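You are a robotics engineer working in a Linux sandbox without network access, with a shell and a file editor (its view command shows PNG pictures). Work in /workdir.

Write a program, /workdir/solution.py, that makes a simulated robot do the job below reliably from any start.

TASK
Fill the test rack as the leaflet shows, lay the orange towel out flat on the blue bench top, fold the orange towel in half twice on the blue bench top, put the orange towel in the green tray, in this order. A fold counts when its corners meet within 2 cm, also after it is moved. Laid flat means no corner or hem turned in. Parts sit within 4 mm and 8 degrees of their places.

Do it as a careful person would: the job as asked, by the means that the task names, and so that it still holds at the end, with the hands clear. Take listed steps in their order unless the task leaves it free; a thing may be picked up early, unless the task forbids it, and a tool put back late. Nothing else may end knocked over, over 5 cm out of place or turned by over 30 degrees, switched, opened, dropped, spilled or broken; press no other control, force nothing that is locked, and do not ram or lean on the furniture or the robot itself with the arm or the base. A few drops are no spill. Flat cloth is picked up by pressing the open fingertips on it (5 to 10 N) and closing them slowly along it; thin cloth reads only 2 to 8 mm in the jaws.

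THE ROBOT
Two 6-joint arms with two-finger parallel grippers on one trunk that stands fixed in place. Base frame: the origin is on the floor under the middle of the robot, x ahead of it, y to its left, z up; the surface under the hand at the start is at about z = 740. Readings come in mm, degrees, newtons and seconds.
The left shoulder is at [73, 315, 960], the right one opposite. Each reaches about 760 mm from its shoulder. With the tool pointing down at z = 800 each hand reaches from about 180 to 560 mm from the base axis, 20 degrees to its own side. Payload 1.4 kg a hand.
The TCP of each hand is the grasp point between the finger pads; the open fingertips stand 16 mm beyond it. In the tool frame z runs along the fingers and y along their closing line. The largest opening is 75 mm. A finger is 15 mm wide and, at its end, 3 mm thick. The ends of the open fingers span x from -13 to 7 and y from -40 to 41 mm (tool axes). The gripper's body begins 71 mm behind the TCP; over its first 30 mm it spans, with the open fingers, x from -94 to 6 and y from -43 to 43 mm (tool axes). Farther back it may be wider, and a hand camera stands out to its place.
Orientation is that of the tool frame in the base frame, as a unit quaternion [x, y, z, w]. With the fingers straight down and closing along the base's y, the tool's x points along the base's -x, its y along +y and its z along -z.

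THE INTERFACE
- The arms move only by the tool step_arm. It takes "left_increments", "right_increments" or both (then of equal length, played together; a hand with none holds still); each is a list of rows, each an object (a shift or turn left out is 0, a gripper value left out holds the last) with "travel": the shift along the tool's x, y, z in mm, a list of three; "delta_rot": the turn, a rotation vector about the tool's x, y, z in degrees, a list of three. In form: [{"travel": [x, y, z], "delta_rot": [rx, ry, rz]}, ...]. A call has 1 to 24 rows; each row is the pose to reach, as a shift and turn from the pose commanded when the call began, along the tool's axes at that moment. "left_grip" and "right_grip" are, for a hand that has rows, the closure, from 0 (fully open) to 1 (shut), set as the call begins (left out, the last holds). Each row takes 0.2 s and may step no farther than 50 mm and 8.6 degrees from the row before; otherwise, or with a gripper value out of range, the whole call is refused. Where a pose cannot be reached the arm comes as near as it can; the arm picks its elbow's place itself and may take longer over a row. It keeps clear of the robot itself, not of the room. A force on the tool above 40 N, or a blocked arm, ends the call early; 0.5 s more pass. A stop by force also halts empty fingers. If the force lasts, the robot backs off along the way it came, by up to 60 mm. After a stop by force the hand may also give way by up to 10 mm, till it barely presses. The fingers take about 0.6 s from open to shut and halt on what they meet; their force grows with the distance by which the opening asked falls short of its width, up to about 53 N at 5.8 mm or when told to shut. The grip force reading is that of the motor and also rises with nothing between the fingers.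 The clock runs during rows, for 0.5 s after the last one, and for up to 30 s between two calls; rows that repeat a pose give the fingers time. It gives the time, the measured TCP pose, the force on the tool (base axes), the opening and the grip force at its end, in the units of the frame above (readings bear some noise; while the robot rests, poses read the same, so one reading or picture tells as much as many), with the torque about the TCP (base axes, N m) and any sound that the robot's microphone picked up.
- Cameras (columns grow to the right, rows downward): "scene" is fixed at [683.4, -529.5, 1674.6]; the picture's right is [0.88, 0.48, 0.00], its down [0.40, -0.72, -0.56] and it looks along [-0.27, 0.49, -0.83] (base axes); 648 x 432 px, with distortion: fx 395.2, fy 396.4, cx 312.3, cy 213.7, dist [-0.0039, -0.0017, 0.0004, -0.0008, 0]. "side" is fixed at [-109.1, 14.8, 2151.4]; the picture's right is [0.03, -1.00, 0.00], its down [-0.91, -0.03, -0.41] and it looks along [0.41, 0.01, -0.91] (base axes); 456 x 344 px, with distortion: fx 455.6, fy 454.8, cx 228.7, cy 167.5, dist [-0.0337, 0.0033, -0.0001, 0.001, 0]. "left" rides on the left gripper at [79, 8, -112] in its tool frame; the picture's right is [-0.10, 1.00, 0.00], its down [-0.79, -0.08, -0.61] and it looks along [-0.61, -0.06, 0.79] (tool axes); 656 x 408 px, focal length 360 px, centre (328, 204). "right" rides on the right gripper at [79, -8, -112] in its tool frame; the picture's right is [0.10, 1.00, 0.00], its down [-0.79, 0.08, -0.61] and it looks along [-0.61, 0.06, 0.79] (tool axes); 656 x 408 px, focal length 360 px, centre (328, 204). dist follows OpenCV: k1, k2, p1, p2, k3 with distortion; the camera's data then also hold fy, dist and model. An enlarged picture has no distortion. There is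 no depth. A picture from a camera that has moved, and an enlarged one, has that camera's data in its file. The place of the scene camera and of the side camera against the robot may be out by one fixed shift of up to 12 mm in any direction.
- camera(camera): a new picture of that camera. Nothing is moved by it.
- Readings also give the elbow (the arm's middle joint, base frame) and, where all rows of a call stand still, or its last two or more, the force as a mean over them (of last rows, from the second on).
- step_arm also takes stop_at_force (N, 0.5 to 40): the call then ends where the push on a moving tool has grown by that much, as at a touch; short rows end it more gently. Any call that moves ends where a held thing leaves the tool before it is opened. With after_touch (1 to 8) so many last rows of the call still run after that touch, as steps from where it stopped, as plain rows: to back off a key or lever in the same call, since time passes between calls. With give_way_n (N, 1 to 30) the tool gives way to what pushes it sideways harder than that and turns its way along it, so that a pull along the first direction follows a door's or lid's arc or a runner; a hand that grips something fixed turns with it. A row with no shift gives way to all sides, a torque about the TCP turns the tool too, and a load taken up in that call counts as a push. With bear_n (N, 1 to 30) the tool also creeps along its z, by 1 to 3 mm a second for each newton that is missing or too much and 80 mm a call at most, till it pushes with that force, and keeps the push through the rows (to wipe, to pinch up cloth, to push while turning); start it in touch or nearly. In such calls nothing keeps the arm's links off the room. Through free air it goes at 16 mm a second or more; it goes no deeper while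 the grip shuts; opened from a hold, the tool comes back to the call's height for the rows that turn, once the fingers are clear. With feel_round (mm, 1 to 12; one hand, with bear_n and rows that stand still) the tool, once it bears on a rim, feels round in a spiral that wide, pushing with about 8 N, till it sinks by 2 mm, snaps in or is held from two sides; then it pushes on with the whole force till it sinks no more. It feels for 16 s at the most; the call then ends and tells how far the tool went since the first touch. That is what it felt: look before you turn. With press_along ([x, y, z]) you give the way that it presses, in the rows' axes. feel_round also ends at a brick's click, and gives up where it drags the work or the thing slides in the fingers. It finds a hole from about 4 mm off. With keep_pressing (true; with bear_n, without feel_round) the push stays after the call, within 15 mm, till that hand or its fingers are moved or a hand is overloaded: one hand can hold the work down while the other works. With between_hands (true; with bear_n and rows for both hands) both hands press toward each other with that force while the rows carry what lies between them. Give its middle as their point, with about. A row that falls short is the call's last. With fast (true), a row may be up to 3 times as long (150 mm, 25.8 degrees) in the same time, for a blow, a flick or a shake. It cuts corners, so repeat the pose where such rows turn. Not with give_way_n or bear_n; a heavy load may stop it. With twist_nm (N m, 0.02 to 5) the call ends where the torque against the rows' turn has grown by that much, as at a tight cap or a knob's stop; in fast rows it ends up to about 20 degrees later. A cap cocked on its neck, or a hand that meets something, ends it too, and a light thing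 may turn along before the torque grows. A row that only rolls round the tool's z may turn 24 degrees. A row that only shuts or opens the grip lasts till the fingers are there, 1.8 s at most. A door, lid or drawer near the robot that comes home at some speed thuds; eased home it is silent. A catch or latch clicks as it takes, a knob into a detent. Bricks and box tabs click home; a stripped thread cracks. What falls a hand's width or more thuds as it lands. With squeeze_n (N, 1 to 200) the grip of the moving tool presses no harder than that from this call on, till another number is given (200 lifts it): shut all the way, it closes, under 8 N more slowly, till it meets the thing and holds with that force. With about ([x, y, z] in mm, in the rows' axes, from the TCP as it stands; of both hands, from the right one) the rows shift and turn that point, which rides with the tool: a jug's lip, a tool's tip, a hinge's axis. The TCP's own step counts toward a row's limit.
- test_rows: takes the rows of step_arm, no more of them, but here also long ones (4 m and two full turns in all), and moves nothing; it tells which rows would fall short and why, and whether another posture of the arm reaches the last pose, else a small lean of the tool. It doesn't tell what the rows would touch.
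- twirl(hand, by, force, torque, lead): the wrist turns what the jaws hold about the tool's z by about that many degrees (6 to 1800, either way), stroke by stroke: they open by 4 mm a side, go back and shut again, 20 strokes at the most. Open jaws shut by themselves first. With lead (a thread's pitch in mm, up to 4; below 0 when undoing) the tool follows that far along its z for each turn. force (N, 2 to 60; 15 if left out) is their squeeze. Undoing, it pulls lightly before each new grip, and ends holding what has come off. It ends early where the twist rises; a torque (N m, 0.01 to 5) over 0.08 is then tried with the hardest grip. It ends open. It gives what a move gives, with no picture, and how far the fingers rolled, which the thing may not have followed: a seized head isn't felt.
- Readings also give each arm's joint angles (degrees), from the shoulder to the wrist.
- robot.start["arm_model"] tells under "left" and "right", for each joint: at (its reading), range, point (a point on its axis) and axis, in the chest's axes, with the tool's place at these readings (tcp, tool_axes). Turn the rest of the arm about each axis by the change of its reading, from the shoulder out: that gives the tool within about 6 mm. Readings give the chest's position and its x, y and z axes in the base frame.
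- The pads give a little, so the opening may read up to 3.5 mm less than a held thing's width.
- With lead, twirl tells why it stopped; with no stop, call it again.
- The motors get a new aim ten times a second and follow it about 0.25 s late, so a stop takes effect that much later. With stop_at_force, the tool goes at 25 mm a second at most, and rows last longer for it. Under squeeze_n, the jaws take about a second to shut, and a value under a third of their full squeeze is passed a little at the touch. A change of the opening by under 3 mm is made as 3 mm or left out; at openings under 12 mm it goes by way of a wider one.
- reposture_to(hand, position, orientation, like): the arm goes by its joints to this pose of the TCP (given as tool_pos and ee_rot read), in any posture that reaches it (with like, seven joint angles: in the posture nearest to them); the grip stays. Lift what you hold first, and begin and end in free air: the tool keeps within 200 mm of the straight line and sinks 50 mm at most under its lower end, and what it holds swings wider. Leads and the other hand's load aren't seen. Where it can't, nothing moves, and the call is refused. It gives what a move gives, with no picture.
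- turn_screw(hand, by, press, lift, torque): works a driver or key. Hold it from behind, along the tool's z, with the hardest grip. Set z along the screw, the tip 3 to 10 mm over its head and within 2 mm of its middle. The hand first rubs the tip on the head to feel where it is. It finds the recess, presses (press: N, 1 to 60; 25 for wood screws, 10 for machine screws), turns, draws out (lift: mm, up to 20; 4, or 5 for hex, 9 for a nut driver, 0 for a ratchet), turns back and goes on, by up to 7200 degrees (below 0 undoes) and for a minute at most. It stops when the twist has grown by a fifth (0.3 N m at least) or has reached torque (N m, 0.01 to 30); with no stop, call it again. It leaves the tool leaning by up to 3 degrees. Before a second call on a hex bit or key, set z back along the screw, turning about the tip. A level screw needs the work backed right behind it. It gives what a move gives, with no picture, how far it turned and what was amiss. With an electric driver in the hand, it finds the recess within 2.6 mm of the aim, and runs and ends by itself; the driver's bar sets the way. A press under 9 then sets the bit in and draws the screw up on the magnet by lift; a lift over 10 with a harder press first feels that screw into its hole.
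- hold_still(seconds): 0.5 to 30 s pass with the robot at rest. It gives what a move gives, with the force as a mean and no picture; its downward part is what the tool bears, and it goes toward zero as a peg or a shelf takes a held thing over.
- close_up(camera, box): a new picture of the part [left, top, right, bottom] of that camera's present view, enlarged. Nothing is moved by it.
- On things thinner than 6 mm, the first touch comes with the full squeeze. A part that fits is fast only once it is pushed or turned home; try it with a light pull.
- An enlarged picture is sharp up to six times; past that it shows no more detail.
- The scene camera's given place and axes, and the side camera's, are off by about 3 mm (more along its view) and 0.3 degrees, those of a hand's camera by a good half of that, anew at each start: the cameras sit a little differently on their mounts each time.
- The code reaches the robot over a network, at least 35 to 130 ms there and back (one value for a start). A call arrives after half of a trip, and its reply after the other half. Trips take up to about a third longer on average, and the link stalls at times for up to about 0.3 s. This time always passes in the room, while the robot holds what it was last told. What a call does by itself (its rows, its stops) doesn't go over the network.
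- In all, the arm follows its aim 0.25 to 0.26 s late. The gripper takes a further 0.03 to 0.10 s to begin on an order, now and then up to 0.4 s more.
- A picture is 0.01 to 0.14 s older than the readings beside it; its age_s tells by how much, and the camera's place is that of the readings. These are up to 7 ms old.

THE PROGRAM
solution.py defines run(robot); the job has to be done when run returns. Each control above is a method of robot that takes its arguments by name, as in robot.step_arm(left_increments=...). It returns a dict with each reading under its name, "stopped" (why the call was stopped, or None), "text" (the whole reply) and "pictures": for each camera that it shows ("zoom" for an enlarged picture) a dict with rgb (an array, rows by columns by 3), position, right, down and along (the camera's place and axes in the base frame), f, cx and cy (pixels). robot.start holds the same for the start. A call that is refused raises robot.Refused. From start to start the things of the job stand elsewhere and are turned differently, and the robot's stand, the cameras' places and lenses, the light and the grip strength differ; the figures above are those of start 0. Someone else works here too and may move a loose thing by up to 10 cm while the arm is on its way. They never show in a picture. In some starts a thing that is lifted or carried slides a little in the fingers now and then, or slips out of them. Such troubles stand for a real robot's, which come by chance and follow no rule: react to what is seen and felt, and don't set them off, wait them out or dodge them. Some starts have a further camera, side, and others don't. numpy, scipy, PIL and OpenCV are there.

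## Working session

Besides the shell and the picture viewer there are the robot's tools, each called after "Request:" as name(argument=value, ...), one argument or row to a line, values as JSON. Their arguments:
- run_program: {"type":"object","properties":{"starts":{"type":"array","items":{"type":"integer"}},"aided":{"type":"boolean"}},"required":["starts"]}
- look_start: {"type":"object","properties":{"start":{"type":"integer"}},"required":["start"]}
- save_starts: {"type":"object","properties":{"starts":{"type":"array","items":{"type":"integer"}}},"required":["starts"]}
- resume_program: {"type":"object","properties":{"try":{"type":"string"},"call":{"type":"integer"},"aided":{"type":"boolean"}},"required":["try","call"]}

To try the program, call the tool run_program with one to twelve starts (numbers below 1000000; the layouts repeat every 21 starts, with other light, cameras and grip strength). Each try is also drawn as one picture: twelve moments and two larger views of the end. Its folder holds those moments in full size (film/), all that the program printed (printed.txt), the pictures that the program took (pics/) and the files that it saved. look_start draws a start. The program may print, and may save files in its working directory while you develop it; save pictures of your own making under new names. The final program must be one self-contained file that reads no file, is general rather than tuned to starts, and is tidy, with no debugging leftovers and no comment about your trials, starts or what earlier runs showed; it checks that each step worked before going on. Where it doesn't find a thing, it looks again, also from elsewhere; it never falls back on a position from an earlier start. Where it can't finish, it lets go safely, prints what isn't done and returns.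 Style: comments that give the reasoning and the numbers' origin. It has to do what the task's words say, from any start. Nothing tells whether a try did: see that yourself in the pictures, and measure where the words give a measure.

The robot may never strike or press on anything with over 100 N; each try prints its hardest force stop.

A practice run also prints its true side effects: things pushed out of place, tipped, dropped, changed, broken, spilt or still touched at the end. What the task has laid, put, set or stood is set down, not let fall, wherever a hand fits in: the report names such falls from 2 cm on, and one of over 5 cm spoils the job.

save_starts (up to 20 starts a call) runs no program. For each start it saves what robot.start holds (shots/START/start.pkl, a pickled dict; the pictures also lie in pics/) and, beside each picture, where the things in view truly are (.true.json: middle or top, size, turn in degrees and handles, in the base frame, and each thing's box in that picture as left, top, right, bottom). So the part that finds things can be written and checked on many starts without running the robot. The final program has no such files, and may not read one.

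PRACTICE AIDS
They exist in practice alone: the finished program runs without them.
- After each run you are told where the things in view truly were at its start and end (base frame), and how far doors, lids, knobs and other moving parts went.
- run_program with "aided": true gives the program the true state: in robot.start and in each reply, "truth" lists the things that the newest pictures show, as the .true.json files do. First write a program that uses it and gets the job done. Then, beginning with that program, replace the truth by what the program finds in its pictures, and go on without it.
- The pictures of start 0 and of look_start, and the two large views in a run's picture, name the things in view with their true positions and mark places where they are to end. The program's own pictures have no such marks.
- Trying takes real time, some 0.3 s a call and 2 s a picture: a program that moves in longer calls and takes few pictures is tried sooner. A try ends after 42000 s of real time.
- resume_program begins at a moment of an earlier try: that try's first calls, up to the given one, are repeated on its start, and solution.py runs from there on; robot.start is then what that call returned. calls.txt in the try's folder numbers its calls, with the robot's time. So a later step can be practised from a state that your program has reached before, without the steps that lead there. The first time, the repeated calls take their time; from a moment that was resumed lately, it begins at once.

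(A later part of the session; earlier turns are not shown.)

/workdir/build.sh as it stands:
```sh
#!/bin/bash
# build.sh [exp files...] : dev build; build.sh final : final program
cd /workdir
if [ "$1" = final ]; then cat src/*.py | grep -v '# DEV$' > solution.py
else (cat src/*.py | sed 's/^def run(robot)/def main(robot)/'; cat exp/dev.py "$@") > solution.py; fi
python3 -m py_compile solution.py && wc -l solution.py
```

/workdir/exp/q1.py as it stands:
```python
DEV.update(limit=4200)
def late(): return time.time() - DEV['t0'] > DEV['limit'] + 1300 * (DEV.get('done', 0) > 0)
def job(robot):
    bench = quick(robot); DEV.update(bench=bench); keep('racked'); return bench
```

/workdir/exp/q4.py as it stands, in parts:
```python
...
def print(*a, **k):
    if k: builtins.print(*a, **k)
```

```bash
cd /workdir; ./build.sh exp/t6.py exp/q1.py; (cd tools; timeout 550 python3 c12.py 13 2>&1 | tail -8 | cut -c1-200); ./build.sh final; python3 - <<'E'
import ast,re,collections
s=open('/workdir/solution.py').read(); t=ast.parse(s)
names=[n.name for n in ast.walk(t) if isinstance(n,(ast.FunctionDef,ast.ClassDef))]+[x.id for n in t.body if isinstance(n,ast.Assign) for y in n.targets for x in ast.walk(y) if isinstance(x,ast.Name)]
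print('unused',[n for n in set(names) if len(re.findall(r'\b'+n+r'\b',s))<2])
import symtable,builtins
g=symtable.symtable(s,'s','exec'); G={x.get_name() for x in g.get_symbols() if x.is_assigned() or x.is_imported() or x.is_namespace()}
def walk(tb):
    for x in tb.get_symbols():
        if x.is_global() and x.get_name() not in G and not hasattr(builtins,x.get_name()): print('undefined',tb.get_name(),x.get_name())
        if tb.get_type()=='function' and x.is_local() and not x.is_referenced() and not x.get_name().startswith('_') and not any(x.get_name() in [y.get_name() for y in c.get_symbols()] for c in tb.get_children()): print('unref',tb.get_name(),x.get_name())
    for c in tb.get_children(): walk(c)
walk(g)
E
grep -niE "trial|start [0-9]|run [0-9]|earlier|truth|practice" solution.py
```

```text
2737 solution.py
   upright [10 19] [0 0]
   drawn [([428, 65, 777], 4, 0)] 305 [147, 48] 350
   rim [([428, -69, 819], 0, 0)] 402 [147, 59] 353
   laid [([428, -217, 767], 46, 0)] 523 [147, 17] 358
   GAP right -45 -8 10
The folded towel's corners lie 10 mm apart.
Done after 377 s: putting the towel in the tray.
  DONE 377
2526 solution.py
unused []
unref genexpr .0
unref genexpr .0
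unref genexpr .0
unref play k
unref play n
unref genexpr .0
unref genexpr .0
unref genexpr .0
unref grip opening
unref grip rows
unref finger_points opening
unref finger_points side
unref genexpr .0
unref __init__ ring
unref genexpr .0
undefined top self
undefined top top
unref distance local
unref genexpr .0
unref largest_patch count
undefined top self
undefined top cells
undefined top top
unref note_items stale
unref genexpr .0
unref without_items rack
unref distance skip
unref travel floor
unref genexpr .0
unref genexpr .0
unref genexpr .0
unref genexpr .0
unref genexpr .0
unref genexpr .0
unref genexpr .0
unref genexpr .0
unref genexpr .0
unref genexpr .0
unref genexpr .0
unref genexpr .0
unref see_towel points
unref see_towel weights
unref genexpr .0
unref carry path
unref genexpr .0
unref genexpr .0
unref genexpr .0
unref press force
unref press rig
unref press past
unref genexpr .0
unref genexpr .0
unref hang way
unref hang length
unref hang run
unref hang tilt
unref genexpr .0
unref genexpr part
unref put_down height
unref abreast middle
unref abreast gap
unref abreast height
unref abreast yaw
unref genexpr .0
unref genexpr .0
unref open_up held
unref genexpr .0
unref steady_poses lean
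unref genexpr .0
unref arch start
unref arch end
unref genexpr .0
unref genexpr .0
unref fold_across place
unref genexpr .0
unref move_packet place
unref move_packet tray
unref move_packet upright
unref stations pin
unref genexpr .0
unref is_strip bench
unref lambda bench
unref genexpr .0
```

```bash
cd /workdir; cp -r src src_055; cp solution.py final_055.py
```

```text
(no output)
```

Request:
run_program(
  starts=[1012,1013,1014,1015,1016,1017,1018,1019,1020,1021,1022,1023],
)

```text
start 1012: the program ran to its end; ended at 885 s after 440 calls; force stops 0; side effects: none; picture: runs/055_start1012/film.png
truly, at the start (base frame, mm): acidity test bottle middle [462.0, 262.0, 776.0], turned -80.0 degrees; sample vial middle [420.0, 462.0, 770.0], turned 144.0 degrees; ammonia test bottle middle [367.0, 101.0, 776.0], turned 87.0 degrees; sample vial middle [423.0, 201.0, 770.0], turned -64.0 degrees; nitrite test bottle middle [472.0, 547.0, 776.0], turned 40.0 degrees; sample vial middle [391.0, 532.0, 770.0], turned -61.0 degrees; sample cup middle [347.0, 365.0, 765.0], turned -15.0 degrees; orange towel middle [604.0, 316.0, 761.0], its own corners [[612.0, 355.0, 743.0], [672.0, 245.0, 744.0], [606.0, 212.0, 775.0], [521.0, 414.0, 743.0]], 29% lying open; blue bench top top [665.0, 40.0, 740.0], turned -90.0 degrees; green tray top [580.0, -300.0, 744.0], turned -90.0 degrees; test rack middle [395.0, -280.0, 754.0], turned -90.0 degrees
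truly, at the end (base frame, mm): acidity test bottle middle [416.0, -211.0, 782.0], turned -110.0 degrees; sample vial middle [372.0, -256.0, 776.0], turned 90.0 degrees; ammonia test bottle middle [416.0, -255.0, 782.0], turned 90.0 degrees; sample vial middle [372.0, -212.0, 776.0], turned -90.0 degrees; nitrite test bottle middle [416.0, -299.0, 782.0], turned -94.0 degrees; sample vial middle [372.0, -299.0, 776.0], turned -90.0 degrees; sample cup middle [394.0, -348.0, 771.0], turned -136.0 degrees; orange towel middle [573.0, -305.0, 756.0], its own corners [[510.0, -216.0, 747.0], [511.0, -218.0, 766.0], [507.0, -203.0, 757.0], [505.0, -212.0, 752.0]], 27% lying open; blue bench top top [665.0, 40.0, 740.0], turned -90.0 degrees; green tray top [580.0, -300.0, 744.0], turned -90.0 degrees; test rack middle [395.0, -280.0, 754.0], turned -90.0 degrees
Done after 706 s: laying the towel flat.
Done after 766 s: the first fold.
The folded towel's corners lie 12 mm apart.
Done after 821 s: the second fold.
The folded towel's corners lie 14 mm apart.
Done after 878 s: putting the towel in the tray.

start 1013: the program ran to its end; ended at 4316 s after 1894 calls; force stops 0; side effects: none; picture: runs/055_start1013/film.png
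truly, at the start (base frame, mm): acidity test bottle middle [274.0, 206.0, 776.0], turned 4.0 degrees; sample vial middle [358.0, 500.0, 770.0], turned -143.0 degrees; ammonia test bottle middle [393.0, 420.0, 776.0], turned 23.0 degrees; sample vial middle [388.0, 197.0, 770.0], turned -143.0 degrees; nitrite test bottle middle [326.0, 398.0, 776.0], turned -82.0 degrees; sample vial middle [452.0, 145.0, 770.0], turned 159.0 degrees; sample cup middle [391.0, 123.0, 765.0], turned -116.0 degrees; orange towel middle [486.0, 238.0, 761.0], its own corners [[498.0, 267.0, 743.0], [546.0, 149.0, 743.0], [466.0, 154.0, 799.0], [413.0, 343.0, 743.0]], 31% lying open; blue bench top top [615.0, -10.0, 740.0], turned -90.0 degrees; green tray top [530.0, -350.0, 744.0], turned -90.0 degrees; test rack middle [345.0, -330.0, 754.0], turned -90.0 degrees
truly, at the end (base frame, mm): acidity test bottle middle [367.0, -262.0, 782.0], turned 2.0 degrees; sample vial middle [322.0, -350.0, 776.0], turned 179.0 degrees; ammonia test bottle middle [366.0, -305.0, 782.0], turned -83.0 degrees; sample vial middle [322.0, -306.0, 776.0], turned 180.0 degrees; nitrite test bottle middle [366.0, -349.0, 782.0], turned 171.0 degrees; sample vial middle [322.0, -262.0, 776.0], turned 90.0 degrees; sample cup middle [344.0, -398.0, 771.0], turned 136.0 degrees; orange towel middle [520.0, -374.0, 756.0], its own corners [[461.0, -279.0, 747.0], [451.0, -299.0, 776.0], [451.0, -276.0, 758.0], [453.0, -275.0, 752.0]], 27% lying open; blue bench top top [615.0, -10.0, 740.0], turned -90.0 degrees; green tray top [526.0, -356.0, 744.0], turned -91.0 degrees; test rack middle [345.0, -330.0, 754.0], turned -90.0 degrees; towel tray middle [526.0, -356.0, 755.0], turned -91.0 degrees
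Trying again: the towel's corner is not where it was.
Done after 1247 s: laying the towel flat.
Done after 1306 s: the first fold.
The folded towel's corners lie 18 mm apart.
Done after 1367 s: the second fold.
The folded towel's corners lie 20 mm apart.
Trying again: putting the towel in the tray has not worked; it covers [163. 218.] mm.
Trying again: the towel lay beyond the left hand's reach.
Trying again: the hem that lies open ends at neither hand.
Trying again: the hem that lies open ends at neither hand.
Done after 1924 s: laying the towel flat.
Done after 1982 s: the first fold.
The folded towel's corners lie 17 mm apart.
Done after 2045 s: the second fold.
The folded towel's corners lie 23 mm apart.
Trying again: putting the towel in the tray has not worked; it covers [156. 230.] mm.
Trying again: the towel lay beyond the left hand's reach.
Trying again: the towel has not unfolded as it hung.
Trying again: the towel has not unfolded as it hung.
Trying again: the hem that lies open ends at neither hand.
Done after 2948 s: laying the towel flat.
Done after 3007 s: the first fold.
The folded towel's corners lie 26 mm apart.
Trying again: the second fold has not worked; it covers [147. 211.] mm.
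Done after 3299 s: laying the towel flat.
Done after 3357 s: the first fold.
The folded towel's corners lie 16 mm apart.
Done after 3422 s: the second fold.
The folded towel's corners lie 21 mm apart.
Trying again: putting the towel in the tray has not worked; it covers [164. 222.] mm.
Trying again: the towel lay beyond the left hand's reach.
Trying again: the towel has not unfolded as it hung.
Trying again: the hem that lies open ends at neither hand.
Trying again: the hem that lies open ends at neither hand.
Trying again: the towel has not unfolded as it hung.
Done after 4122 s: laying the towel flat.
Done after 4181 s: the first fold.
The folded towel's corners lie 31 mm apart.
Not done: bringing them within 2 cm.  There is no time to fold it anew.
Done after 4246 s: the second fold.
The folded towel's corners lie 34 mm apart.
Not done: bringing them within 2 cm.  There is no time to fold it anew.
Done after 4309 s: putting the towel in the tray.

start 1014: the program ran to its end; ended at 4094 s after 1772 calls; force stops 0; side effects: none; picture: runs/055_start1014/film.png
truly, at the start (base frame, mm): acidity test bottle middle [410.0, 327.0, 776.0], turned 109.0 degrees; sample vial middle [481.0, 228.0, 770.0], turned -80.0 degrees; ammonia test bottle middle [402.0, 397.0, 776.0], turned -60.0 degrees; sample vial middle [552.0, 453.0, 770.0], turned 163.0 degrees; nitrite test bottle middle [338.0, 399.0, 776.0], turned -30.0 degrees; sample vial middle [343.0, 250.0, 770.0], turned -100.0 degrees; sample cup middle [478.0, 155.0, 765.0], turned -84.0 degrees; orange towel middle [581.0, 256.0, 763.0], its own corners [[581.0, 293.0, 743.0], [652.0, 190.0, 744.0], [586.0, 150.0, 776.0], [484.0, 340.0, 743.0]], 28% lying open; blue bench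 top top [665.0, -10.0, 740.0], turned -90.0 degrees; green tray top [580.0, -350.0, 744.0], turned -90.0 degrees; test rack middle [395.0, -330.0, 754.0], turned -90.0 degrees
truly, at the end (base frame, mm): acidity test bottle middle [417.0, -261.0, 782.0], turned 123.0 degrees; sample vial middle [372.0, -262.0, 776.0], turned 180.0 degrees; ammonia test bottle middle [416.0, -304.0, 782.0], turned -165.0 degrees; sample vial middle [373.0, -349.0, 776.0], turned 90.0 degrees; nitrite test bottle middle [417.0, -349.0, 782.0], turned -132.0 degrees; sample vial middle [372.0, -305.0, 776.0], turned 180.0 degrees; sample cup middle [394.0, -398.0, 771.0], turned 156.0 degrees; orange towel middle [577.0, -360.0, 756.0], its own corners [[509.0, -266.0, 747.0], [506.0, -287.0, 765.0], [505.0, -269.0, 758.0], [503.0, -265.0, 752.0]], 26% lying open; blue bench top top [665.0, -10.0, 740.0], turned -90.0 degrees; green tray top [579.0, -351.0, 744.0], turned -90.0 degrees; test rack middle [395.0, -330.0, 754.0], turned -90.0 degrees
Trying again: the hem that lies open ends at neither hand.
Done after 860 s: laying the towel flat.
Trying again: the first fold has not worked; it covers [151. 423.] mm.
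Done after 1067 s: laying the towel flat.
Done after 1130 s: the first fold.
Trying again: the second fold has not worked; it covers [147. 227.] mm.
Done after 1410 s: laying the towel flat.
Done after 1472 s: the first fold.
The folded towel's corners lie 20 mm apart.
Trying again: the second fold has not worked; it covers [151. 223.] mm.
Done after 1752 s: laying the towel flat.
Done after 1814 s: the first fold.
The folded towel's corners lie inf mm apart.
Trying again: the second fold has not worked; it covers [144. 221.] mm.
Trying again: the hem that lies open ends at neither hand.
Done after 2223 s: laying the towel flat.
Done after 2285 s: the first fold.
The folded towel's corners lie 16 mm apart.
Done after 2345 s: the second fold.
The folded towel's corners lie 25 mm apart.
Trying again: putting the towel in the tray has not worked; it covers [163. 216.] mm.
Trying again: the towel lay beyond the left hand's reach.
Trying again: no corner of the towel lay free.
Trying again: the hem that lies open ends at neither hand.
Done after 2888 s: laying the towel flat.
Done after 2950 s: the first fold.
The folded towel's corners lie inf mm apart.
Trying again: the second fold has not worked; it covers [145. 217.] mm.
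Done after 3289 s: laying the towel flat.
Done after 3348 s: the first fold.
The folded towel's corners lie 24 mm apart.
Trying again: the second fold has not worked; it covers [142. 221.] mm.
Done after 3898 s: laying the towel flat.
Done after 3961 s: the first fold.
The folded towel's corners lie 17 mm apart.
Done after 4022 s: the second fold.
The folded towel's corners lie 23 mm apart.
Not done: bringing them within 2 cm.  There is no time to fold it anew.
Done after 4087 s: putting the towel in the tray.

start 1015: the program ran to its end; ended at 902 s after 435 calls; force stops 0; side effects: none; picture: runs/055_start1015/film.png
truly, at the start (base frame, mm): acidity test bottle middle [392.0, 423.0, 776.0], turned -3.0 degrees; sample vial middle [344.0, 184.0, 770.0], turned -156.0 degrees; ammonia test bottle middle [473.0, 205.0, 776.0], turned -54.0 degrees; sample vial middle [558.0, 615.0, 770.0], turned -9.0 degrees; nitrite test bottle middle [386.0, 126.0, 776.0], turned -167.0 degrees; sample vial middle [523.0, 502.0, 770.0], turned 45.0 degrees; sample cup middle [355.0, 370.0, 765.0], turned 155.0 degrees; orange towel middle [573.0, 321.0, 762.0], its own corners [[575.0, 358.0, 743.0], [651.0, 258.0, 743.0], [594.0, 215.0, 750.0], [477.0, 400.0, 743.0]], 30% lying open; blue bench top top [665.0, 40.0, 740.0], turned -90.0 degrees; green tray top [580.0, -300.0, 744.0], turned -90.0 degrees; test rack middle [395.0, -280.0, 754.0], turned -90.0 degrees
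truly, at the end (base frame, mm): acidity test bottle middle [416.0, -211.0, 782.0], turned 15.0 degrees; sample vial middle [372.0, -212.0, 776.0], turned -180.0 degrees; ammonia test bottle middle [417.0, -255.0, 782.0], turned -150.0 degrees; sample vial middle [373.0, -299.0, 776.0], turned 0.0 degrees; nitrite test bottle middle [416.0, -299.0, 782.0], turned 90.0 degrees; sample vial middle [372.0, -256.0, 776.0], turned -90.0 degrees; sample cup middle [394.0, -349.0, 771.0], turned 33.0 degrees; orange towel middle [571.0, -314.0, 756.0], its own corners [[510.0, -222.0, 747.0], [504.0, -231.0, 765.0], [504.0, -215.0, 758.0], [506.0, -217.0, 752.0]], 27% lying open; blue bench top top [665.0, 40.0, 740.0], turned -90.0 degrees; green tray top [577.0, -303.0, 744.0], turned -91.0 degrees; test rack middle [395.0, -280.0, 754.0], turned -90.0 degrees
Trying again: the vial is no longer where it was seen.
Done after 712 s: laying the towel flat.
Done after 775 s: the first fold.
The folded towel's corners lie 13 mm apart.
Done after 835 s: the second fold.
The folded towel's corners lie 15 mm apart.
Done after 895 s: putting the towel in the tray.

start 1016: the program ran to its end; ended at 1629 s after 742 calls; force stops 0; side effects: none; picture: runs/055_start1016/film.png
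truly, at the start (base frame, mm): acidity test bottle middle [499.0, 165.0, 776.0], turned -43.0 degrees; sample vial middle [479.0, 270.0, 770.0], turned -167.0 degrees; ammonia test bottle middle [425.0, 250.0, 776.0], turned 99.0 degrees; sample vial middle [388.0, 361.0, 770.0], turned -110.0 degrees; nitrite test bottle middle [464.0, 405.0, 776.0], turned -126.0 degrees; sample vial middle [349.0, 227.0, 770.0], turned -14.0 degrees; sample cup middle [438.0, 125.0, 765.0], turned 31.0 degrees; orange towel middle [647.0, 346.0, 761.0], its own corners [[647.0, 380.0, 743.0], [723.0, 279.0, 743.0], [654.0, 245.0, 773.0], [550.0, 420.0, 743.0]], 28% lying open; blue bench top top [665.0, 40.0, 740.0], turned -90.0 degrees; green tray top [580.0, -300.0, 744.0], turned -90.0 degrees; test rack middle [395.0, -280.0, 754.0], turned -90.0 degrees
truly, at the end (base frame, mm): acidity test bottle middle [418.0, -211.0, 782.0], turned 15.0 degrees; sample vial middle [372.0, -255.0, 776.0], turned 180.0 degrees; ammonia test bottle middle [416.0, -255.0, 782.0], turned -52.0 degrees; sample vial middle [373.0, -299.0, 776.0], turned 180.0 degrees; nitrite test bottle middle [416.0, -299.0, 782.0], turned 128.0 degrees; sample vial middle [372.0, -212.0, 776.0], turned -91.0 degrees; sample cup middle [394.0, -349.0, 771.0], turned -74.0 degrees; orange towel middle [570.0, -301.0, 756.0], its own corners [[503.0, -217.0, 747.0], [496.0, -221.0, 765.0], [493.0, -210.0, 757.0], [495.0, -211.0, 752.0]], 26% lying open; blue bench top top [665.0, 40.0, 740.0], turned -90.0 degrees; green tray top [580.0, -300.0, 744.0], turned -90.0 degrees; test rack middle [395.0, -280.0, 754.0], turned -90.0 degrees
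Trying again: a move ended early: stopped in row 16 (left hand): the held thing left the tool; the commanded pose is now the measured one.
Trying again: the towel has not unfolded as it hung.
Done after 1440 s: laying the towel flat.
Done after 1498 s: the first fold.
The folded towel's corners lie 11 mm apart.
Done after 1559 s: the second fold.
The folded towel's corners lie 14 mm apart.
Done after 1623 s: putting the towel in the tray.

start 1017: the program ran to its end; ended at 1662 s after 769 calls; force stops 0; side effects: none; picture: runs/055_start1017/film.png
truly, at the start (base frame, mm): acidity test bottle middle [422.0, 537.0, 776.0], turned -66.0 degrees; sample vial middle [350.0, 457.0, 770.0], turned -60.0 degrees; ammonia test bottle middle [505.0, 534.0, 776.0], turned -121.0 degrees; sample vial middle [348.0, 148.0, 770.0], turned 41.0 degrees; nitrite test bottle middle [523.0, 188.0, 776.0], turned -74.0 degrees; sample vial middle [451.0, 277.0, 770.0], turned -173.0 degrees; sample cup middle [385.0, 285.0, 765.0], turned 109.0 degrees; orange towel middle [598.0, 319.0, 761.0], its own corners [[591.0, 348.0, 742.0], [681.0, 266.0, 744.0], [616.0, 220.0, 774.0], [487.0, 381.0, 743.0]], 28% lying open; blue bench top top [665.0, 40.0, 740.0], turned -90.0 degrees; green tray top [580.0, -300.0, 744.0], turned -90.0 degrees; test rack middle [395.0, -280.0, 754.0], turned -90.0 degrees
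truly, at the end (base frame, mm): acidity test bottle middle [416.0, -212.0, 782.0], turned -46.0 degrees; sample vial middle [373.0, -300.0, 776.0], turned -90.0 degrees; ammonia test bottle middle [418.0, -256.0, 782.0], turned 58.0 degrees; nitrite test bottle middle [417.0, -300.0, 782.0], turned -165.0 degrees; sample vial middle [373.0, -255.0, 776.0], turned 90.0 degrees; sample cup middle [394.0, -348.0, 771.0], turned 11.0 degrees; orange towel middle [572.0, -308.0, 756.0], its own corners [[500.0, -214.0, 757.0], [507.0, -212.0, 752.0], [510.0, -217.0, 747.0], [498.0, -230.0, 769.0]], 27% lying open; blue bench top top [665.0, 40.0, 740.0], turned -90.0 degrees; green tray top [580.0, -301.0, 744.0], turned -90.0 degrees; test rack middle [395.0, -280.0, 754.0], turned -90.0 degrees
Trying again: the hem that lies open ends at neither hand.
Done after 674 s: laying the towel flat.
Done after 734 s: the first fold.
The folded towel's corners lie 17 mm apart.
Done after 794 s: the second fold.
The folded towel's corners lie 25 mm apart.
Trying again: putting the towel in the tray has not worked; it covers [154. 234.] mm.
Trying again: the towel lay beyond the left hand's reach.
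Trying again: the towel has not unfolded as it hung.
Trying again: the hem that lies open ends at neither hand.
Done after 1460 s: laying the towel flat.
Done after 1518 s: the first fold.
The folded towel's corners lie 14 mm apart.
Done after 1578 s: the second fold.
The folded towel's corners lie 16 mm apart.
Done after 1656 s: putting the towel in the tray.

start 1018: the program ran to its end; ended at 1535 s after 704 calls; force stops 0; side effects: none; picture: runs/055_start1018/film.png
truly, at the start (base frame, mm): acidity test bottle middle [225.0, 126.0, 776.0], turned -117.0 degrees; sample vial middle [259.0, 460.0, 770.0], turned 159.0 degrees; ammonia test bottle middle [340.0, 409.0, 776.0], turned -32.0 degrees; sample vial middle [253.0, 317.0, 770.0], turned 8.0 degrees; nitrite test bottle middle [441.0, 515.0, 776.0], turned 59.0 degrees; sample vial middle [461.0, 207.0, 770.0], turned 161.0 degrees; sample cup middle [351.0, 296.0, 765.0], turned 107.0 degrees; orange towel middle [511.0, 342.0, 761.0], its own corners [[515.0, 373.0, 743.0], [585.0, 258.0, 743.0], [536.0, 230.0, 759.0], [428.0, 428.0, 743.0]], 29% lying open; blue bench top top [565.0, 40.0, 740.0], turned -90.0 degrees; green tray top [480.0, -300.0, 744.0], turned -90.0 degrees; test rack middle [295.0, -280.0, 754.0], turned -90.0 degrees; towel tray middle [480.0, -300.0, 755.0], turned -90.0 degrees
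truly, at the end (base frame, mm): acidity test bottle middle [316.0, -210.0, 782.0], turned -83.0 degrees; sample vial middle [272.0, -299.0, 776.0], turned 90.0 degrees; ammonia test bottle middle [316.0, -256.0, 782.0], turned -135.0 degrees; sample vial middle [272.0, -256.0, 776.0], turned -90.0 degrees; nitrite test bottle middle [316.0, -300.0, 782.0], turned -46.0 degrees; sample vial middle [273.0, -212.0, 776.0], turned 90.0 degrees; sample cup middle [294.0, -349.0, 771.0], turned 45.0 degrees; orange towel middle [469.0, -315.0, 756.0], its own corners [[394.0, -235.0, 765.0], [405.0, -227.0, 747.0], [401.0, -222.0, 753.0], [396.0, -220.0, 759.0]], 27% lying open; blue bench top top [565.0, 40.0, 740.0], turned -90.0 degrees; green tray top [480.0, -300.0, 744.0], turned -90.0 degrees; test rack middle [295.0, -280.0, 754.0], turned -90.0 degrees; towel tray middle [480.0, -300.0, 755.0], turned -90.0 degrees
Trying again: the jaws did not close on the cup.
Trying again: the right hand has caught both flaps.
Trying again: the hem that lies open ends at neither hand.
Trying again: the hem that lies open ends at neither hand.
Done after 1078 s: laying the towel flat.
Trying again: the first fold has not worked; it covers [153. 416.] mm.
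Done after 1324 s: laying the towel flat.
Done after 1381 s: the first fold.
The folded towel's corners lie 16 mm apart.
Done after 1466 s: the second fold.
The folded towel's corners lie 16 mm apart.
Done after 1528 s: putting the towel in the tray.

start 1019: the program ran to its end; ended at 1404 s after 692 calls; force stops 0; side effects: none; picture: runs/055_start1019/film.png
truly, at the start (base frame, mm): acidity test bottle middle [374.0, 316.0, 776.0], turned 13.0 degrees; sample vial middle [373.0, 114.0, 770.0], turned 168.0 degrees; ammonia test bottle middle [458.0, 459.0, 776.0], turned -105.0 degrees; sample vial middle [318.0, 105.0, 770.0], turned -90.0 degrees; nitrite test bottle middle [405.0, 507.0, 776.0], turned -1.0 degrees; sample vial middle [412.0, 453.0, 770.0], turned -168.0 degrees; sample cup middle [451.0, 156.0, 765.0], turned -17.0 degrees; orange towel middle [582.0, 343.0, 762.0], its own corners [[586.0, 371.0, 743.0], [564.0, 222.0, 743.0], [576.0, 238.0, 752.0], [510.0, 436.0, 743.0]], 29% lying open; blue bench top top [615.0, -10.0, 740.0], turned -90.0 degrees; green tray top [530.0, -350.0, 744.0], turned -90.0 degrees; test rack middle [345.0, -330.0, 754.0], turned -90.0 degrees
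truly, at the end (base frame, mm): acidity test bottle middle [366.0, -261.0, 782.0], turned -1.0 degrees; sample vial middle [322.0, -306.0, 776.0], turned 1.0 degrees; ammonia test bottle middle [366.0, -306.0, 782.0], turned 164.0 degrees; sample vial middle [322.0, -262.0, 776.0], turned -180.0 degrees; nitrite test bottle middle [366.0, -350.0, 782.0], turned -108.0 degrees; sample vial middle [322.0, -350.0, 776.0], turned -179.0 degrees; sample cup middle [344.0, -399.0, 771.0], turned -123.0 degrees; orange towel middle [530.0, -353.0, 756.0], its own corners [[466.0, -260.0, 752.0], [457.0, -254.0, 756.0], [455.0, -270.0, 762.0], [462.0, -266.0, 747.0]], 27% lying open; blue bench top top [615.0, -10.0, 740.0], turned -90.0 degrees; green tray top [529.0, -351.0, 744.0], turned -90.0 degrees; test rack middle [345.0, -330.0, 754.0], turned -90.0 degrees; towel tray middle [529.0, -351.0, 755.0], turned -90.0 degrees
Trying again: the vial does not go into its hole.
Trying again: the right hand has caught both flaps.
Trying again: the hem that lies open ends at neither hand.
Trying again: the hem that lies open ends at neither hand.
Done after 1165 s: laying the towel flat.
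Done after 1222 s: the first fold.
Trying again: the left hand does not catch both layers.
The folded towel's corners lie 16 mm apart.
Done after 1323 s: the second fold.
The folded towel's corners lie 17 mm apart.
Done after 1398 s: putting the towel in the tray.

start 1020: the program ran to its end; ended at 587 s after 311 calls; force stops 0; side effects: none; picture: runs/055_start1020/film.png
truly, at the start (base frame, mm): acidity test bottle middle [566.0, 479.0, 776.0], turned 95.0 degrees; sample vial middle [382.0, 255.0, 770.0], turned 153.0 degrees; ammonia test bottle middle [399.0, 174.0, 776.0], turned 38.0 degrees; sample vial middle [401.0, 448.0, 770.0], turned -33.0 degrees; nitrite test bottle middle [462.0, 390.0, 776.0], turned 133.0 degrees; sample vial middle [422.0, 112.0, 770.0], turned 82.0 degrees; sample cup middle [368.0, 332.0, 765.0], turned 14.0 degrees; orange towel middle [604.0, 329.0, 763.0], its own corners [[602.0, 363.0, 743.0], [685.0, 265.0, 743.0], [619.0, 227.0, 776.0], [503.0, 399.0, 743.0]], 27% lying open; blue bench top top [665.0, 40.0, 740.0], turned -90.0 degrees; green tray top [580.0, -300.0, 744.0], turned -90.0 degrees; test rack middle [395.0, -280.0, 754.0], turned -90.0 degrees
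truly, at the end (base frame, mm): acidity test bottle middle [416.0, -212.0, 782.0], turned 79.0 degrees; sample vial middle [372.0, -255.0, 776.0], turned 90.0 degrees; ammonia test bottle middle [416.0, -255.0, 782.0], turned -68.0 degrees; sample vial middle [373.0, -300.0, 776.0], turned -90.0 degrees; nitrite test bottle middle [417.0, -299.0, 782.0], turned 28.0 degrees; sample vial middle [372.0, -211.0, 776.0], turned 0.0 degrees; sample cup middle [396.0, -348.0, 771.0], turned -90.0 degrees; orange towel middle [604.0, 329.0, 763.0], its own corners [[602.0, 363.0, 743.0], [685.0, 265.0, 743.0], [619.0, 227.0, 776.0], [503.0, 399.0, 743.0]], 27% lying open; blue bench top top [665.0, 40.0, 740.0], turned -90.0 degrees; green tray top [580.0, -300.0, 744.0], turned -90.0 degrees; test rack middle [395.0, -280.0, 754.0], turned -90.0 degrees
Trying again: neither hand can grip the red bottle.
Trying again: neither hand can grip the red bottle.
Trying again: neither hand can grip the red bottle.
Trying again: neither hand can grip the red bottle.
Trying again: neither hand can grip the red bottle.
Trying again: neither hand can grip the red bottle.
Trying again: neither hand can grip the red bottle.
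Trying again: neither hand can grip the red bottle.
Trying again: neither hand can grip the red bottle.
Giving up: missing in the rack: red bottle.  Not done: filling the rack, laying the towel flat, the first fold, the second fold, putting the towel in the tray.

start 1021: the program ran to its end; ended at 956 s after 446 calls; force stops 0; side effects: none; picture: runs/055_start1021/film.png
truly, at the start (base frame, mm): acidity test bottle middle [400.0, 319.0, 776.0], turned -92.0 degrees; sample vial middle [218.0, 647.0, 770.0], turned 97.0 degrees; ammonia test bottle middle [263.0, 638.0, 776.0], turned 92.0 degrees; sample vial middle [317.0, 596.0, 770.0], turned 66.0 degrees; nitrite test bottle middle [266.0, 244.0, 776.0], turned 164.0 degrees; sample vial middle [194.0, 238.0, 770.0], turned 86.0 degrees; sample cup middle [279.0, 416.0, 765.0], turned -15.0 degrees; orange towel middle [446.0, 458.0, 762.0], its own corners [[443.0, 495.0, 743.0], [523.0, 397.0, 744.0], [455.0, 357.0, 777.0], [343.0, 534.0, 743.0]], 27% lying open; blue bench top top [515.0, 190.0, 740.0], turned -90.0 degrees; green tray top [430.0, -150.0, 744.0], turned -90.0 degrees; test rack middle [245.0, -130.0, 754.0], turned -90.0 degrees; towel tray middle [430.0, -150.0, 755.0], turned -90.0 degrees
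truly, at the end (base frame, mm): acidity test bottle middle [268.0, -62.0, 782.0], turned 120.0 degrees; sample vial middle [222.0, -149.0, 776.0], turned -90.0 degrees; ammonia test bottle middle [266.0, -106.0, 782.0], turned -28.0 degrees; sample vial middle [223.0, -105.0, 776.0], turned -90.0 degrees; nitrite test bottle middle [266.0, -150.0, 782.0], turned 28.0 degrees; sample vial middle [223.0, -62.0, 776.0], turned 90.0 degrees; sample cup middle [244.0, -198.0, 771.0], turned 162.0 degrees; orange towel middle [415.0, -155.0, 756.0], its own corners [[345.0, -69.0, 747.0], [347.0, -71.0, 765.0], [347.0, -56.0, 757.0], [344.0, -63.0, 753.0]], 26% lying open; blue bench top top [515.0, 190.0, 740.0], turned -90.0 degrees; green tray top [430.0, -151.0, 744.0], turned -90.0 degrees; barley pellet pack middle [315.0, -845.0, 759.0], turned -89.0 degrees; liner patch pack middle [400.0, -845.0, 753.0], turned -91.0 degrees
Trying again: the cup is no longer where it was seen.
Done after 764 s: laying the towel flat.
Done after 825 s: the first fold.
The folded towel's corners lie 8 mm apart.
Done after 880 s: the second fold.
The folded towel's corners lie 9 mm apart.
Done after 946 s: putting the towel in the tray.

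start 1022: the program ran to its end; ended at 909 s after 439 calls; force stops 0; side effects: none; picture: runs/055_start1022/film.png
truly, at the start (base frame, mm): acidity test bottle middle [353.0, 457.0, 776.0], turned 111.0 degrees; sample vial middle [449.0, 605.0, 770.0], turned -144.0 degrees; ammonia test bottle middle [464.0, 219.0, 776.0], turned 105.0 degrees; sample vial middle [423.0, 321.0, 770.0], turned 82.0 degrees; nitrite test bottle middle [329.0, 140.0, 776.0], turned -63.0 degrees; sample vial middle [387.0, 553.0, 770.0], turned -111.0 degrees; sample cup middle [334.0, 255.0, 765.0], turned 17.0 degrees; orange towel middle [586.0, 375.0, 762.0], its own corners [[586.0, 407.0, 743.0], [651.0, 301.0, 744.0], [578.0, 271.0, 775.0], [493.0, 462.0, 743.0]], 27% lying open; blue bench top top [615.0, 90.0, 740.0], turned -90.0 degrees; green tray top [530.0, -250.0, 744.0], turned -90.0 degrees; test rack middle [345.0, -230.0, 754.0], turned -90.0 degrees; towel tray middle [530.0, -250.0, 755.0], turned -90.0 degrees
truly, at the end (base frame, mm): acidity test bottle middle [367.0, -162.0, 782.0], turned 111.0 degrees; sample vial middle [322.0, -250.0, 776.0], turned 90.0 degrees; ammonia test bottle middle [366.0, -206.0, 782.0], turned 15.0 degrees; sample vial middle [322.0, -162.0, 776.0], turned 0.0 degrees; nitrite test bottle middle [367.0, -249.0, 782.0], turned -77.0 degrees; sample vial middle [322.0, -206.0, 776.0], turned 180.0 degrees; sample cup middle [344.0, -299.0, 771.0], turned -89.0 degrees; orange towel middle [518.0, -257.0, 756.0], its own corners [[451.0, -171.0, 747.0], [444.0, -176.0, 766.0], [446.0, -159.0, 757.0], [447.0, -166.0, 752.0]], 26% lying open; blue bench top top [615.0, 90.0, 740.0], turned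 -90.0 degrees; green tray top [530.0, -250.0, 744.0], turned -90.0 degrees; test rack middle [345.0, -230.0, 754.0], turned -90.0 degrees
Done after 721 s: laying the towel flat.
Done after 784 s: the first fold.
The folded towel's corners lie 15 mm apart.
Done after 841 s: the second fold.
The folded towel's corners lie 16 mm apart.
Done after 901 s: putting the towel in the tray.

start 1023: the program ran to its end; ended at 1106 s after 541 calls; force stops 0; side effects: none; picture: runs/055_start1023/film.png
truly, at the start (base frame, mm): acidity test bottle middle [340.0, 272.0, 776.0], turned 50.0 degrees; sample vial middle [314.0, 338.0, 770.0], turned -66.0 degrees; ammonia test bottle middle [279.0, 594.0, 776.0], turned 131.0 degrees; sample vial middle [269.0, 452.0, 770.0], turned -9.0 degrees; nitrite test bottle middle [334.0, 125.0, 776.0], turned -17.0 degrees; sample vial middle [285.0, 493.0, 770.0], turned 62.0 degrees; sample cup middle [333.0, 210.0, 765.0], turned -168.0 degrees; orange towel middle [501.0, 398.0, 760.0], its own corners [[521.0, 438.0, 743.0], [544.0, 318.0, 744.0], [457.0, 282.0, 743.0], [441.0, 516.0, 743.0]], 30% lying open; blue bench top top [565.0, 40.0, 740.0], turned -90.0 degrees; green tray top [480.0, -300.0, 744.0], turned -90.0 degrees; test rack middle [295.0, -280.0, 754.0], turned -90.0 degrees; towel tray middle [480.0, -300.0, 755.0], turned -90.0 degrees
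truly, at the end (base frame, mm): acidity test bottle middle [316.0, -212.0, 782.0], turned 17.0 degrees; sample vial middle [272.0, -212.0, 776.0], turned -90.0 degrees; ammonia test bottle middle [316.0, -256.0, 782.0], turned 26.0 degrees; sample vial middle [272.0, -300.0, 776.0], turned -90.0 degrees; nitrite test bottle middle [316.0, -300.0, 782.0], turned -32.0 degrees; sample vial middle [272.0, -256.0, 776.0], turned 0.0 degrees; sample cup middle [294.0, -349.0, 771.0], turned 88.0 degrees; orange towel middle [470.0, -305.0, 756.0], its own corners [[404.0, -216.0, 747.0], [404.0, -219.0, 768.0], [402.0, -204.0, 757.0], [402.0, -212.0, 752.0]], 27% lying open; blue bench top top [565.0, 40.0, 740.0], turned -90.0 degrees; green tray top [480.0, -301.0, 744.0], turned -90.0 degrees; test rack middle [295.0, -280.0, 754.0], turned -90.0 degrees; towel tray middle [480.0, -301.0, 755.0], turned -90.0 degrees
Trying again: the vial is no longer where it was seen.
Done after 914 s: laying the towel flat.
Done after 971 s: the first fold.
The folded towel's corners lie 16 mm apart.
Done after 1034 s: the second fold.
The folded towel's corners lie 17 mm apart.
Done after 1096 s: putting the towel in the tray.
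```

```bash
cd /workdir; cat tools/ua.py tools/k2.py | head -70; ls runs/055_start1020 runs/055_start1020/pics | head -20; sed -n 200,245p src/50_bench.py
```

```text
import glob,re,sys,cv2,json,numpy as np,os
def shots(d):
    "[(time, path, camera json)] of an unaided try"
    c=[l.split() for l in open(d+'/calls.txt')]; c=[x for x in c if x[3] in('camera','close_up')]
    P=sorted(glob.glob(d+'/pics/*.png'),key=lambda p:int(os.path.basename(p).split('_')[0])); P=P[len(P)-len(c):]
    return [(float(x[1]),p,json.load(open(p[:-3]+'json')),int(x[0])) for x,p in zip(c,P)]
def mont(ims,cols,w,labs,out='/workdir/v/p.png'):
    o=[]
    for im,l in zip(ims,labs):
        im=cv2.resize(im,(w,int(w*ims[0].shape[0]/ims[0].shape[1])),interpolation=cv2.INTER_AREA); cv2.putText(im,l,(4,16),0,0.55,(255,255,255),2); o.append(im)
    o+=[0*o[0]]*(-len(o)%cols); cv2.imwrite(out,np.vstack([np.hstack(o[i:i+cols]) for i in range(0,len(o),cols)]))
# k1.py RUN: corners B1 T1 T2 B2 through the stages, in the towel's frame, relative to their mean
import sys,re,glob,ast,numpy as np
for d in sorted(glob.glob(f'/workdir/runs/{sys.argv[1]}_start*')):
    order=None; yaw=0; print('==',d[-3:])
    lines=open(d+'/say.txt').read().splitlines()
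    for i,l in enumerate(lines):
        m=re.search(r'snap (\S+) (\[\[.*\]\]) \S+ w (\[.*\])',l)
        if not m: continue
        tag,c=m[1],np.array(ast.literal_eval(m[2]),float)
        if tag=='flat': order=None; flat=c
        if tag=='tray' and 0: pass
        if tag=='fold1':
            far=flat[:,0]>flat[:,0].mean(); left=flat[:,1]>flat[:,1].mean()
            try: order=[int(np.where(a&b)[0][0]) for a,b in((far,left),(~far,left),(~far,~left),(far,~left))]
            except IndexError: order=None; continue
            q=c[order]; print('  strip T-B left',np.int32(q[1]-q[0])[:2],'right',np.int32(q[2]-q[3])[:2],'flat sides',np.int32(np.linalg.norm(flat[order]-np.roll(flat[order],-1,0),axis=1)))
        if order and tag in('shut','drawn','rim','laid','tray'):
            r=re.search(r'RECT \S+ \[.*?\] (-?\d+) (\[.*?\])',lines[i+1])
            if r: yaw=np.radians(float(r[1]))
            q=c[order]; z=q[:,2]-740; q=(q[:,:2]-q[0,:2])@np.array([[np.cos(yaw),-np.sin(yaw)],[np.sin(yaw),np.cos(yaw)]])
            D=np.linalg.norm(q[:,None]-q,axis=2)
            print(f'  {tag:8s} x',np.int32(q[:,0].round()),'y',np.int32(q[:,1].round()),'z',np.int32(z),'cyc',round(max(D[k,k-1] for k in range(4))),'max',round(D.max()),m[3] if tag!='tray' else r[2] if r else '')
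runs/055_start1020:
calls.txt
film
film.png
pics
printed.txt
solution.py

runs/055_start1020/pics:
000_left.json
000_left.png
000_right.json
000_right.png
000_scene.json
000_scene.png
000_side.json
000_side.png
003_scene.json
003_scene.png
004_zoom.json
        say("racked", kind.name, round(quality, 2), round(marked, 2))  # DEV
        return quality + 0.5 * marked > 0.88

    def review_rack(self):
        """Look at the rack from above, since it may have been moved, and strike
        off the items that two pictures do not show home in it."""
        self.park("left")
        around = placed(self.rack, np.concatenate([RACK_CORNERS * size for size in ([1, 1, 1], [3.5, 1, 1], [1, 2.1, 1])]))
        shown = self.views("right", around, 600, 45).sum(1).astype(float)
        doubted, looks = list(self.racked), 0
        for _ in range(5):
            best = self.go_to_view("right", shown)
            if best is None:
                break
            shown[norm(viewpoints("right")[0] - viewpoints("right")[0][best]) < 80] = 0
            picture = self.rig.look("right")
            note("review")  # DEV
            guess = self.rack
            for reach, turn_reach, step in ((130, 40, 4), (15, 6, 2)):
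                _, guess = match_rack(picture, *(guess[0][:2, None] + [-reach, reach]),
                                      heading(guess[1][:, 0]) + np.linspace(-turn_reach, turn_reach, 11), step)
            rack = self.see_rack(picture, guess)
            if rack is not None:
                self.rack = flat(rack[0], RACK_TOP), rot_z(heading(rack[1][:, 0]))
                self.note_furniture(picture)
                self.note_items(picture)
                doubted, looks = [hole for hole in doubted if not self.shows_home(picture, rack, hole)], looks + 1
                if not doubted or looks == 2:
                    self.racked = {hole: item for hole, item in self.racked.items() if hole not in doubted}
                    return
        raise Trouble("the rack is not to be seen")

    # -- moving

    def distance(self, points, skip=None):
        """How near the points come to the things on the bench."""
        near = [self.leaflet_distance(points)]
        if self.tray is not None:
            near.append(self.tray_distance(points))
        if self.rack is not None:
            in_rack = placed(inverse(self.rack), points)
            near += [box_distance(in_rack, RACK_BOX) + 15] + [item.distance(in_rack) for item in self.racked.values()]
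        near += [item.distance(points) for item in self.items
                 if item is not skip and norm(item.place[:2] - points[0, :2]) < 250]
        return np.min(near)
```

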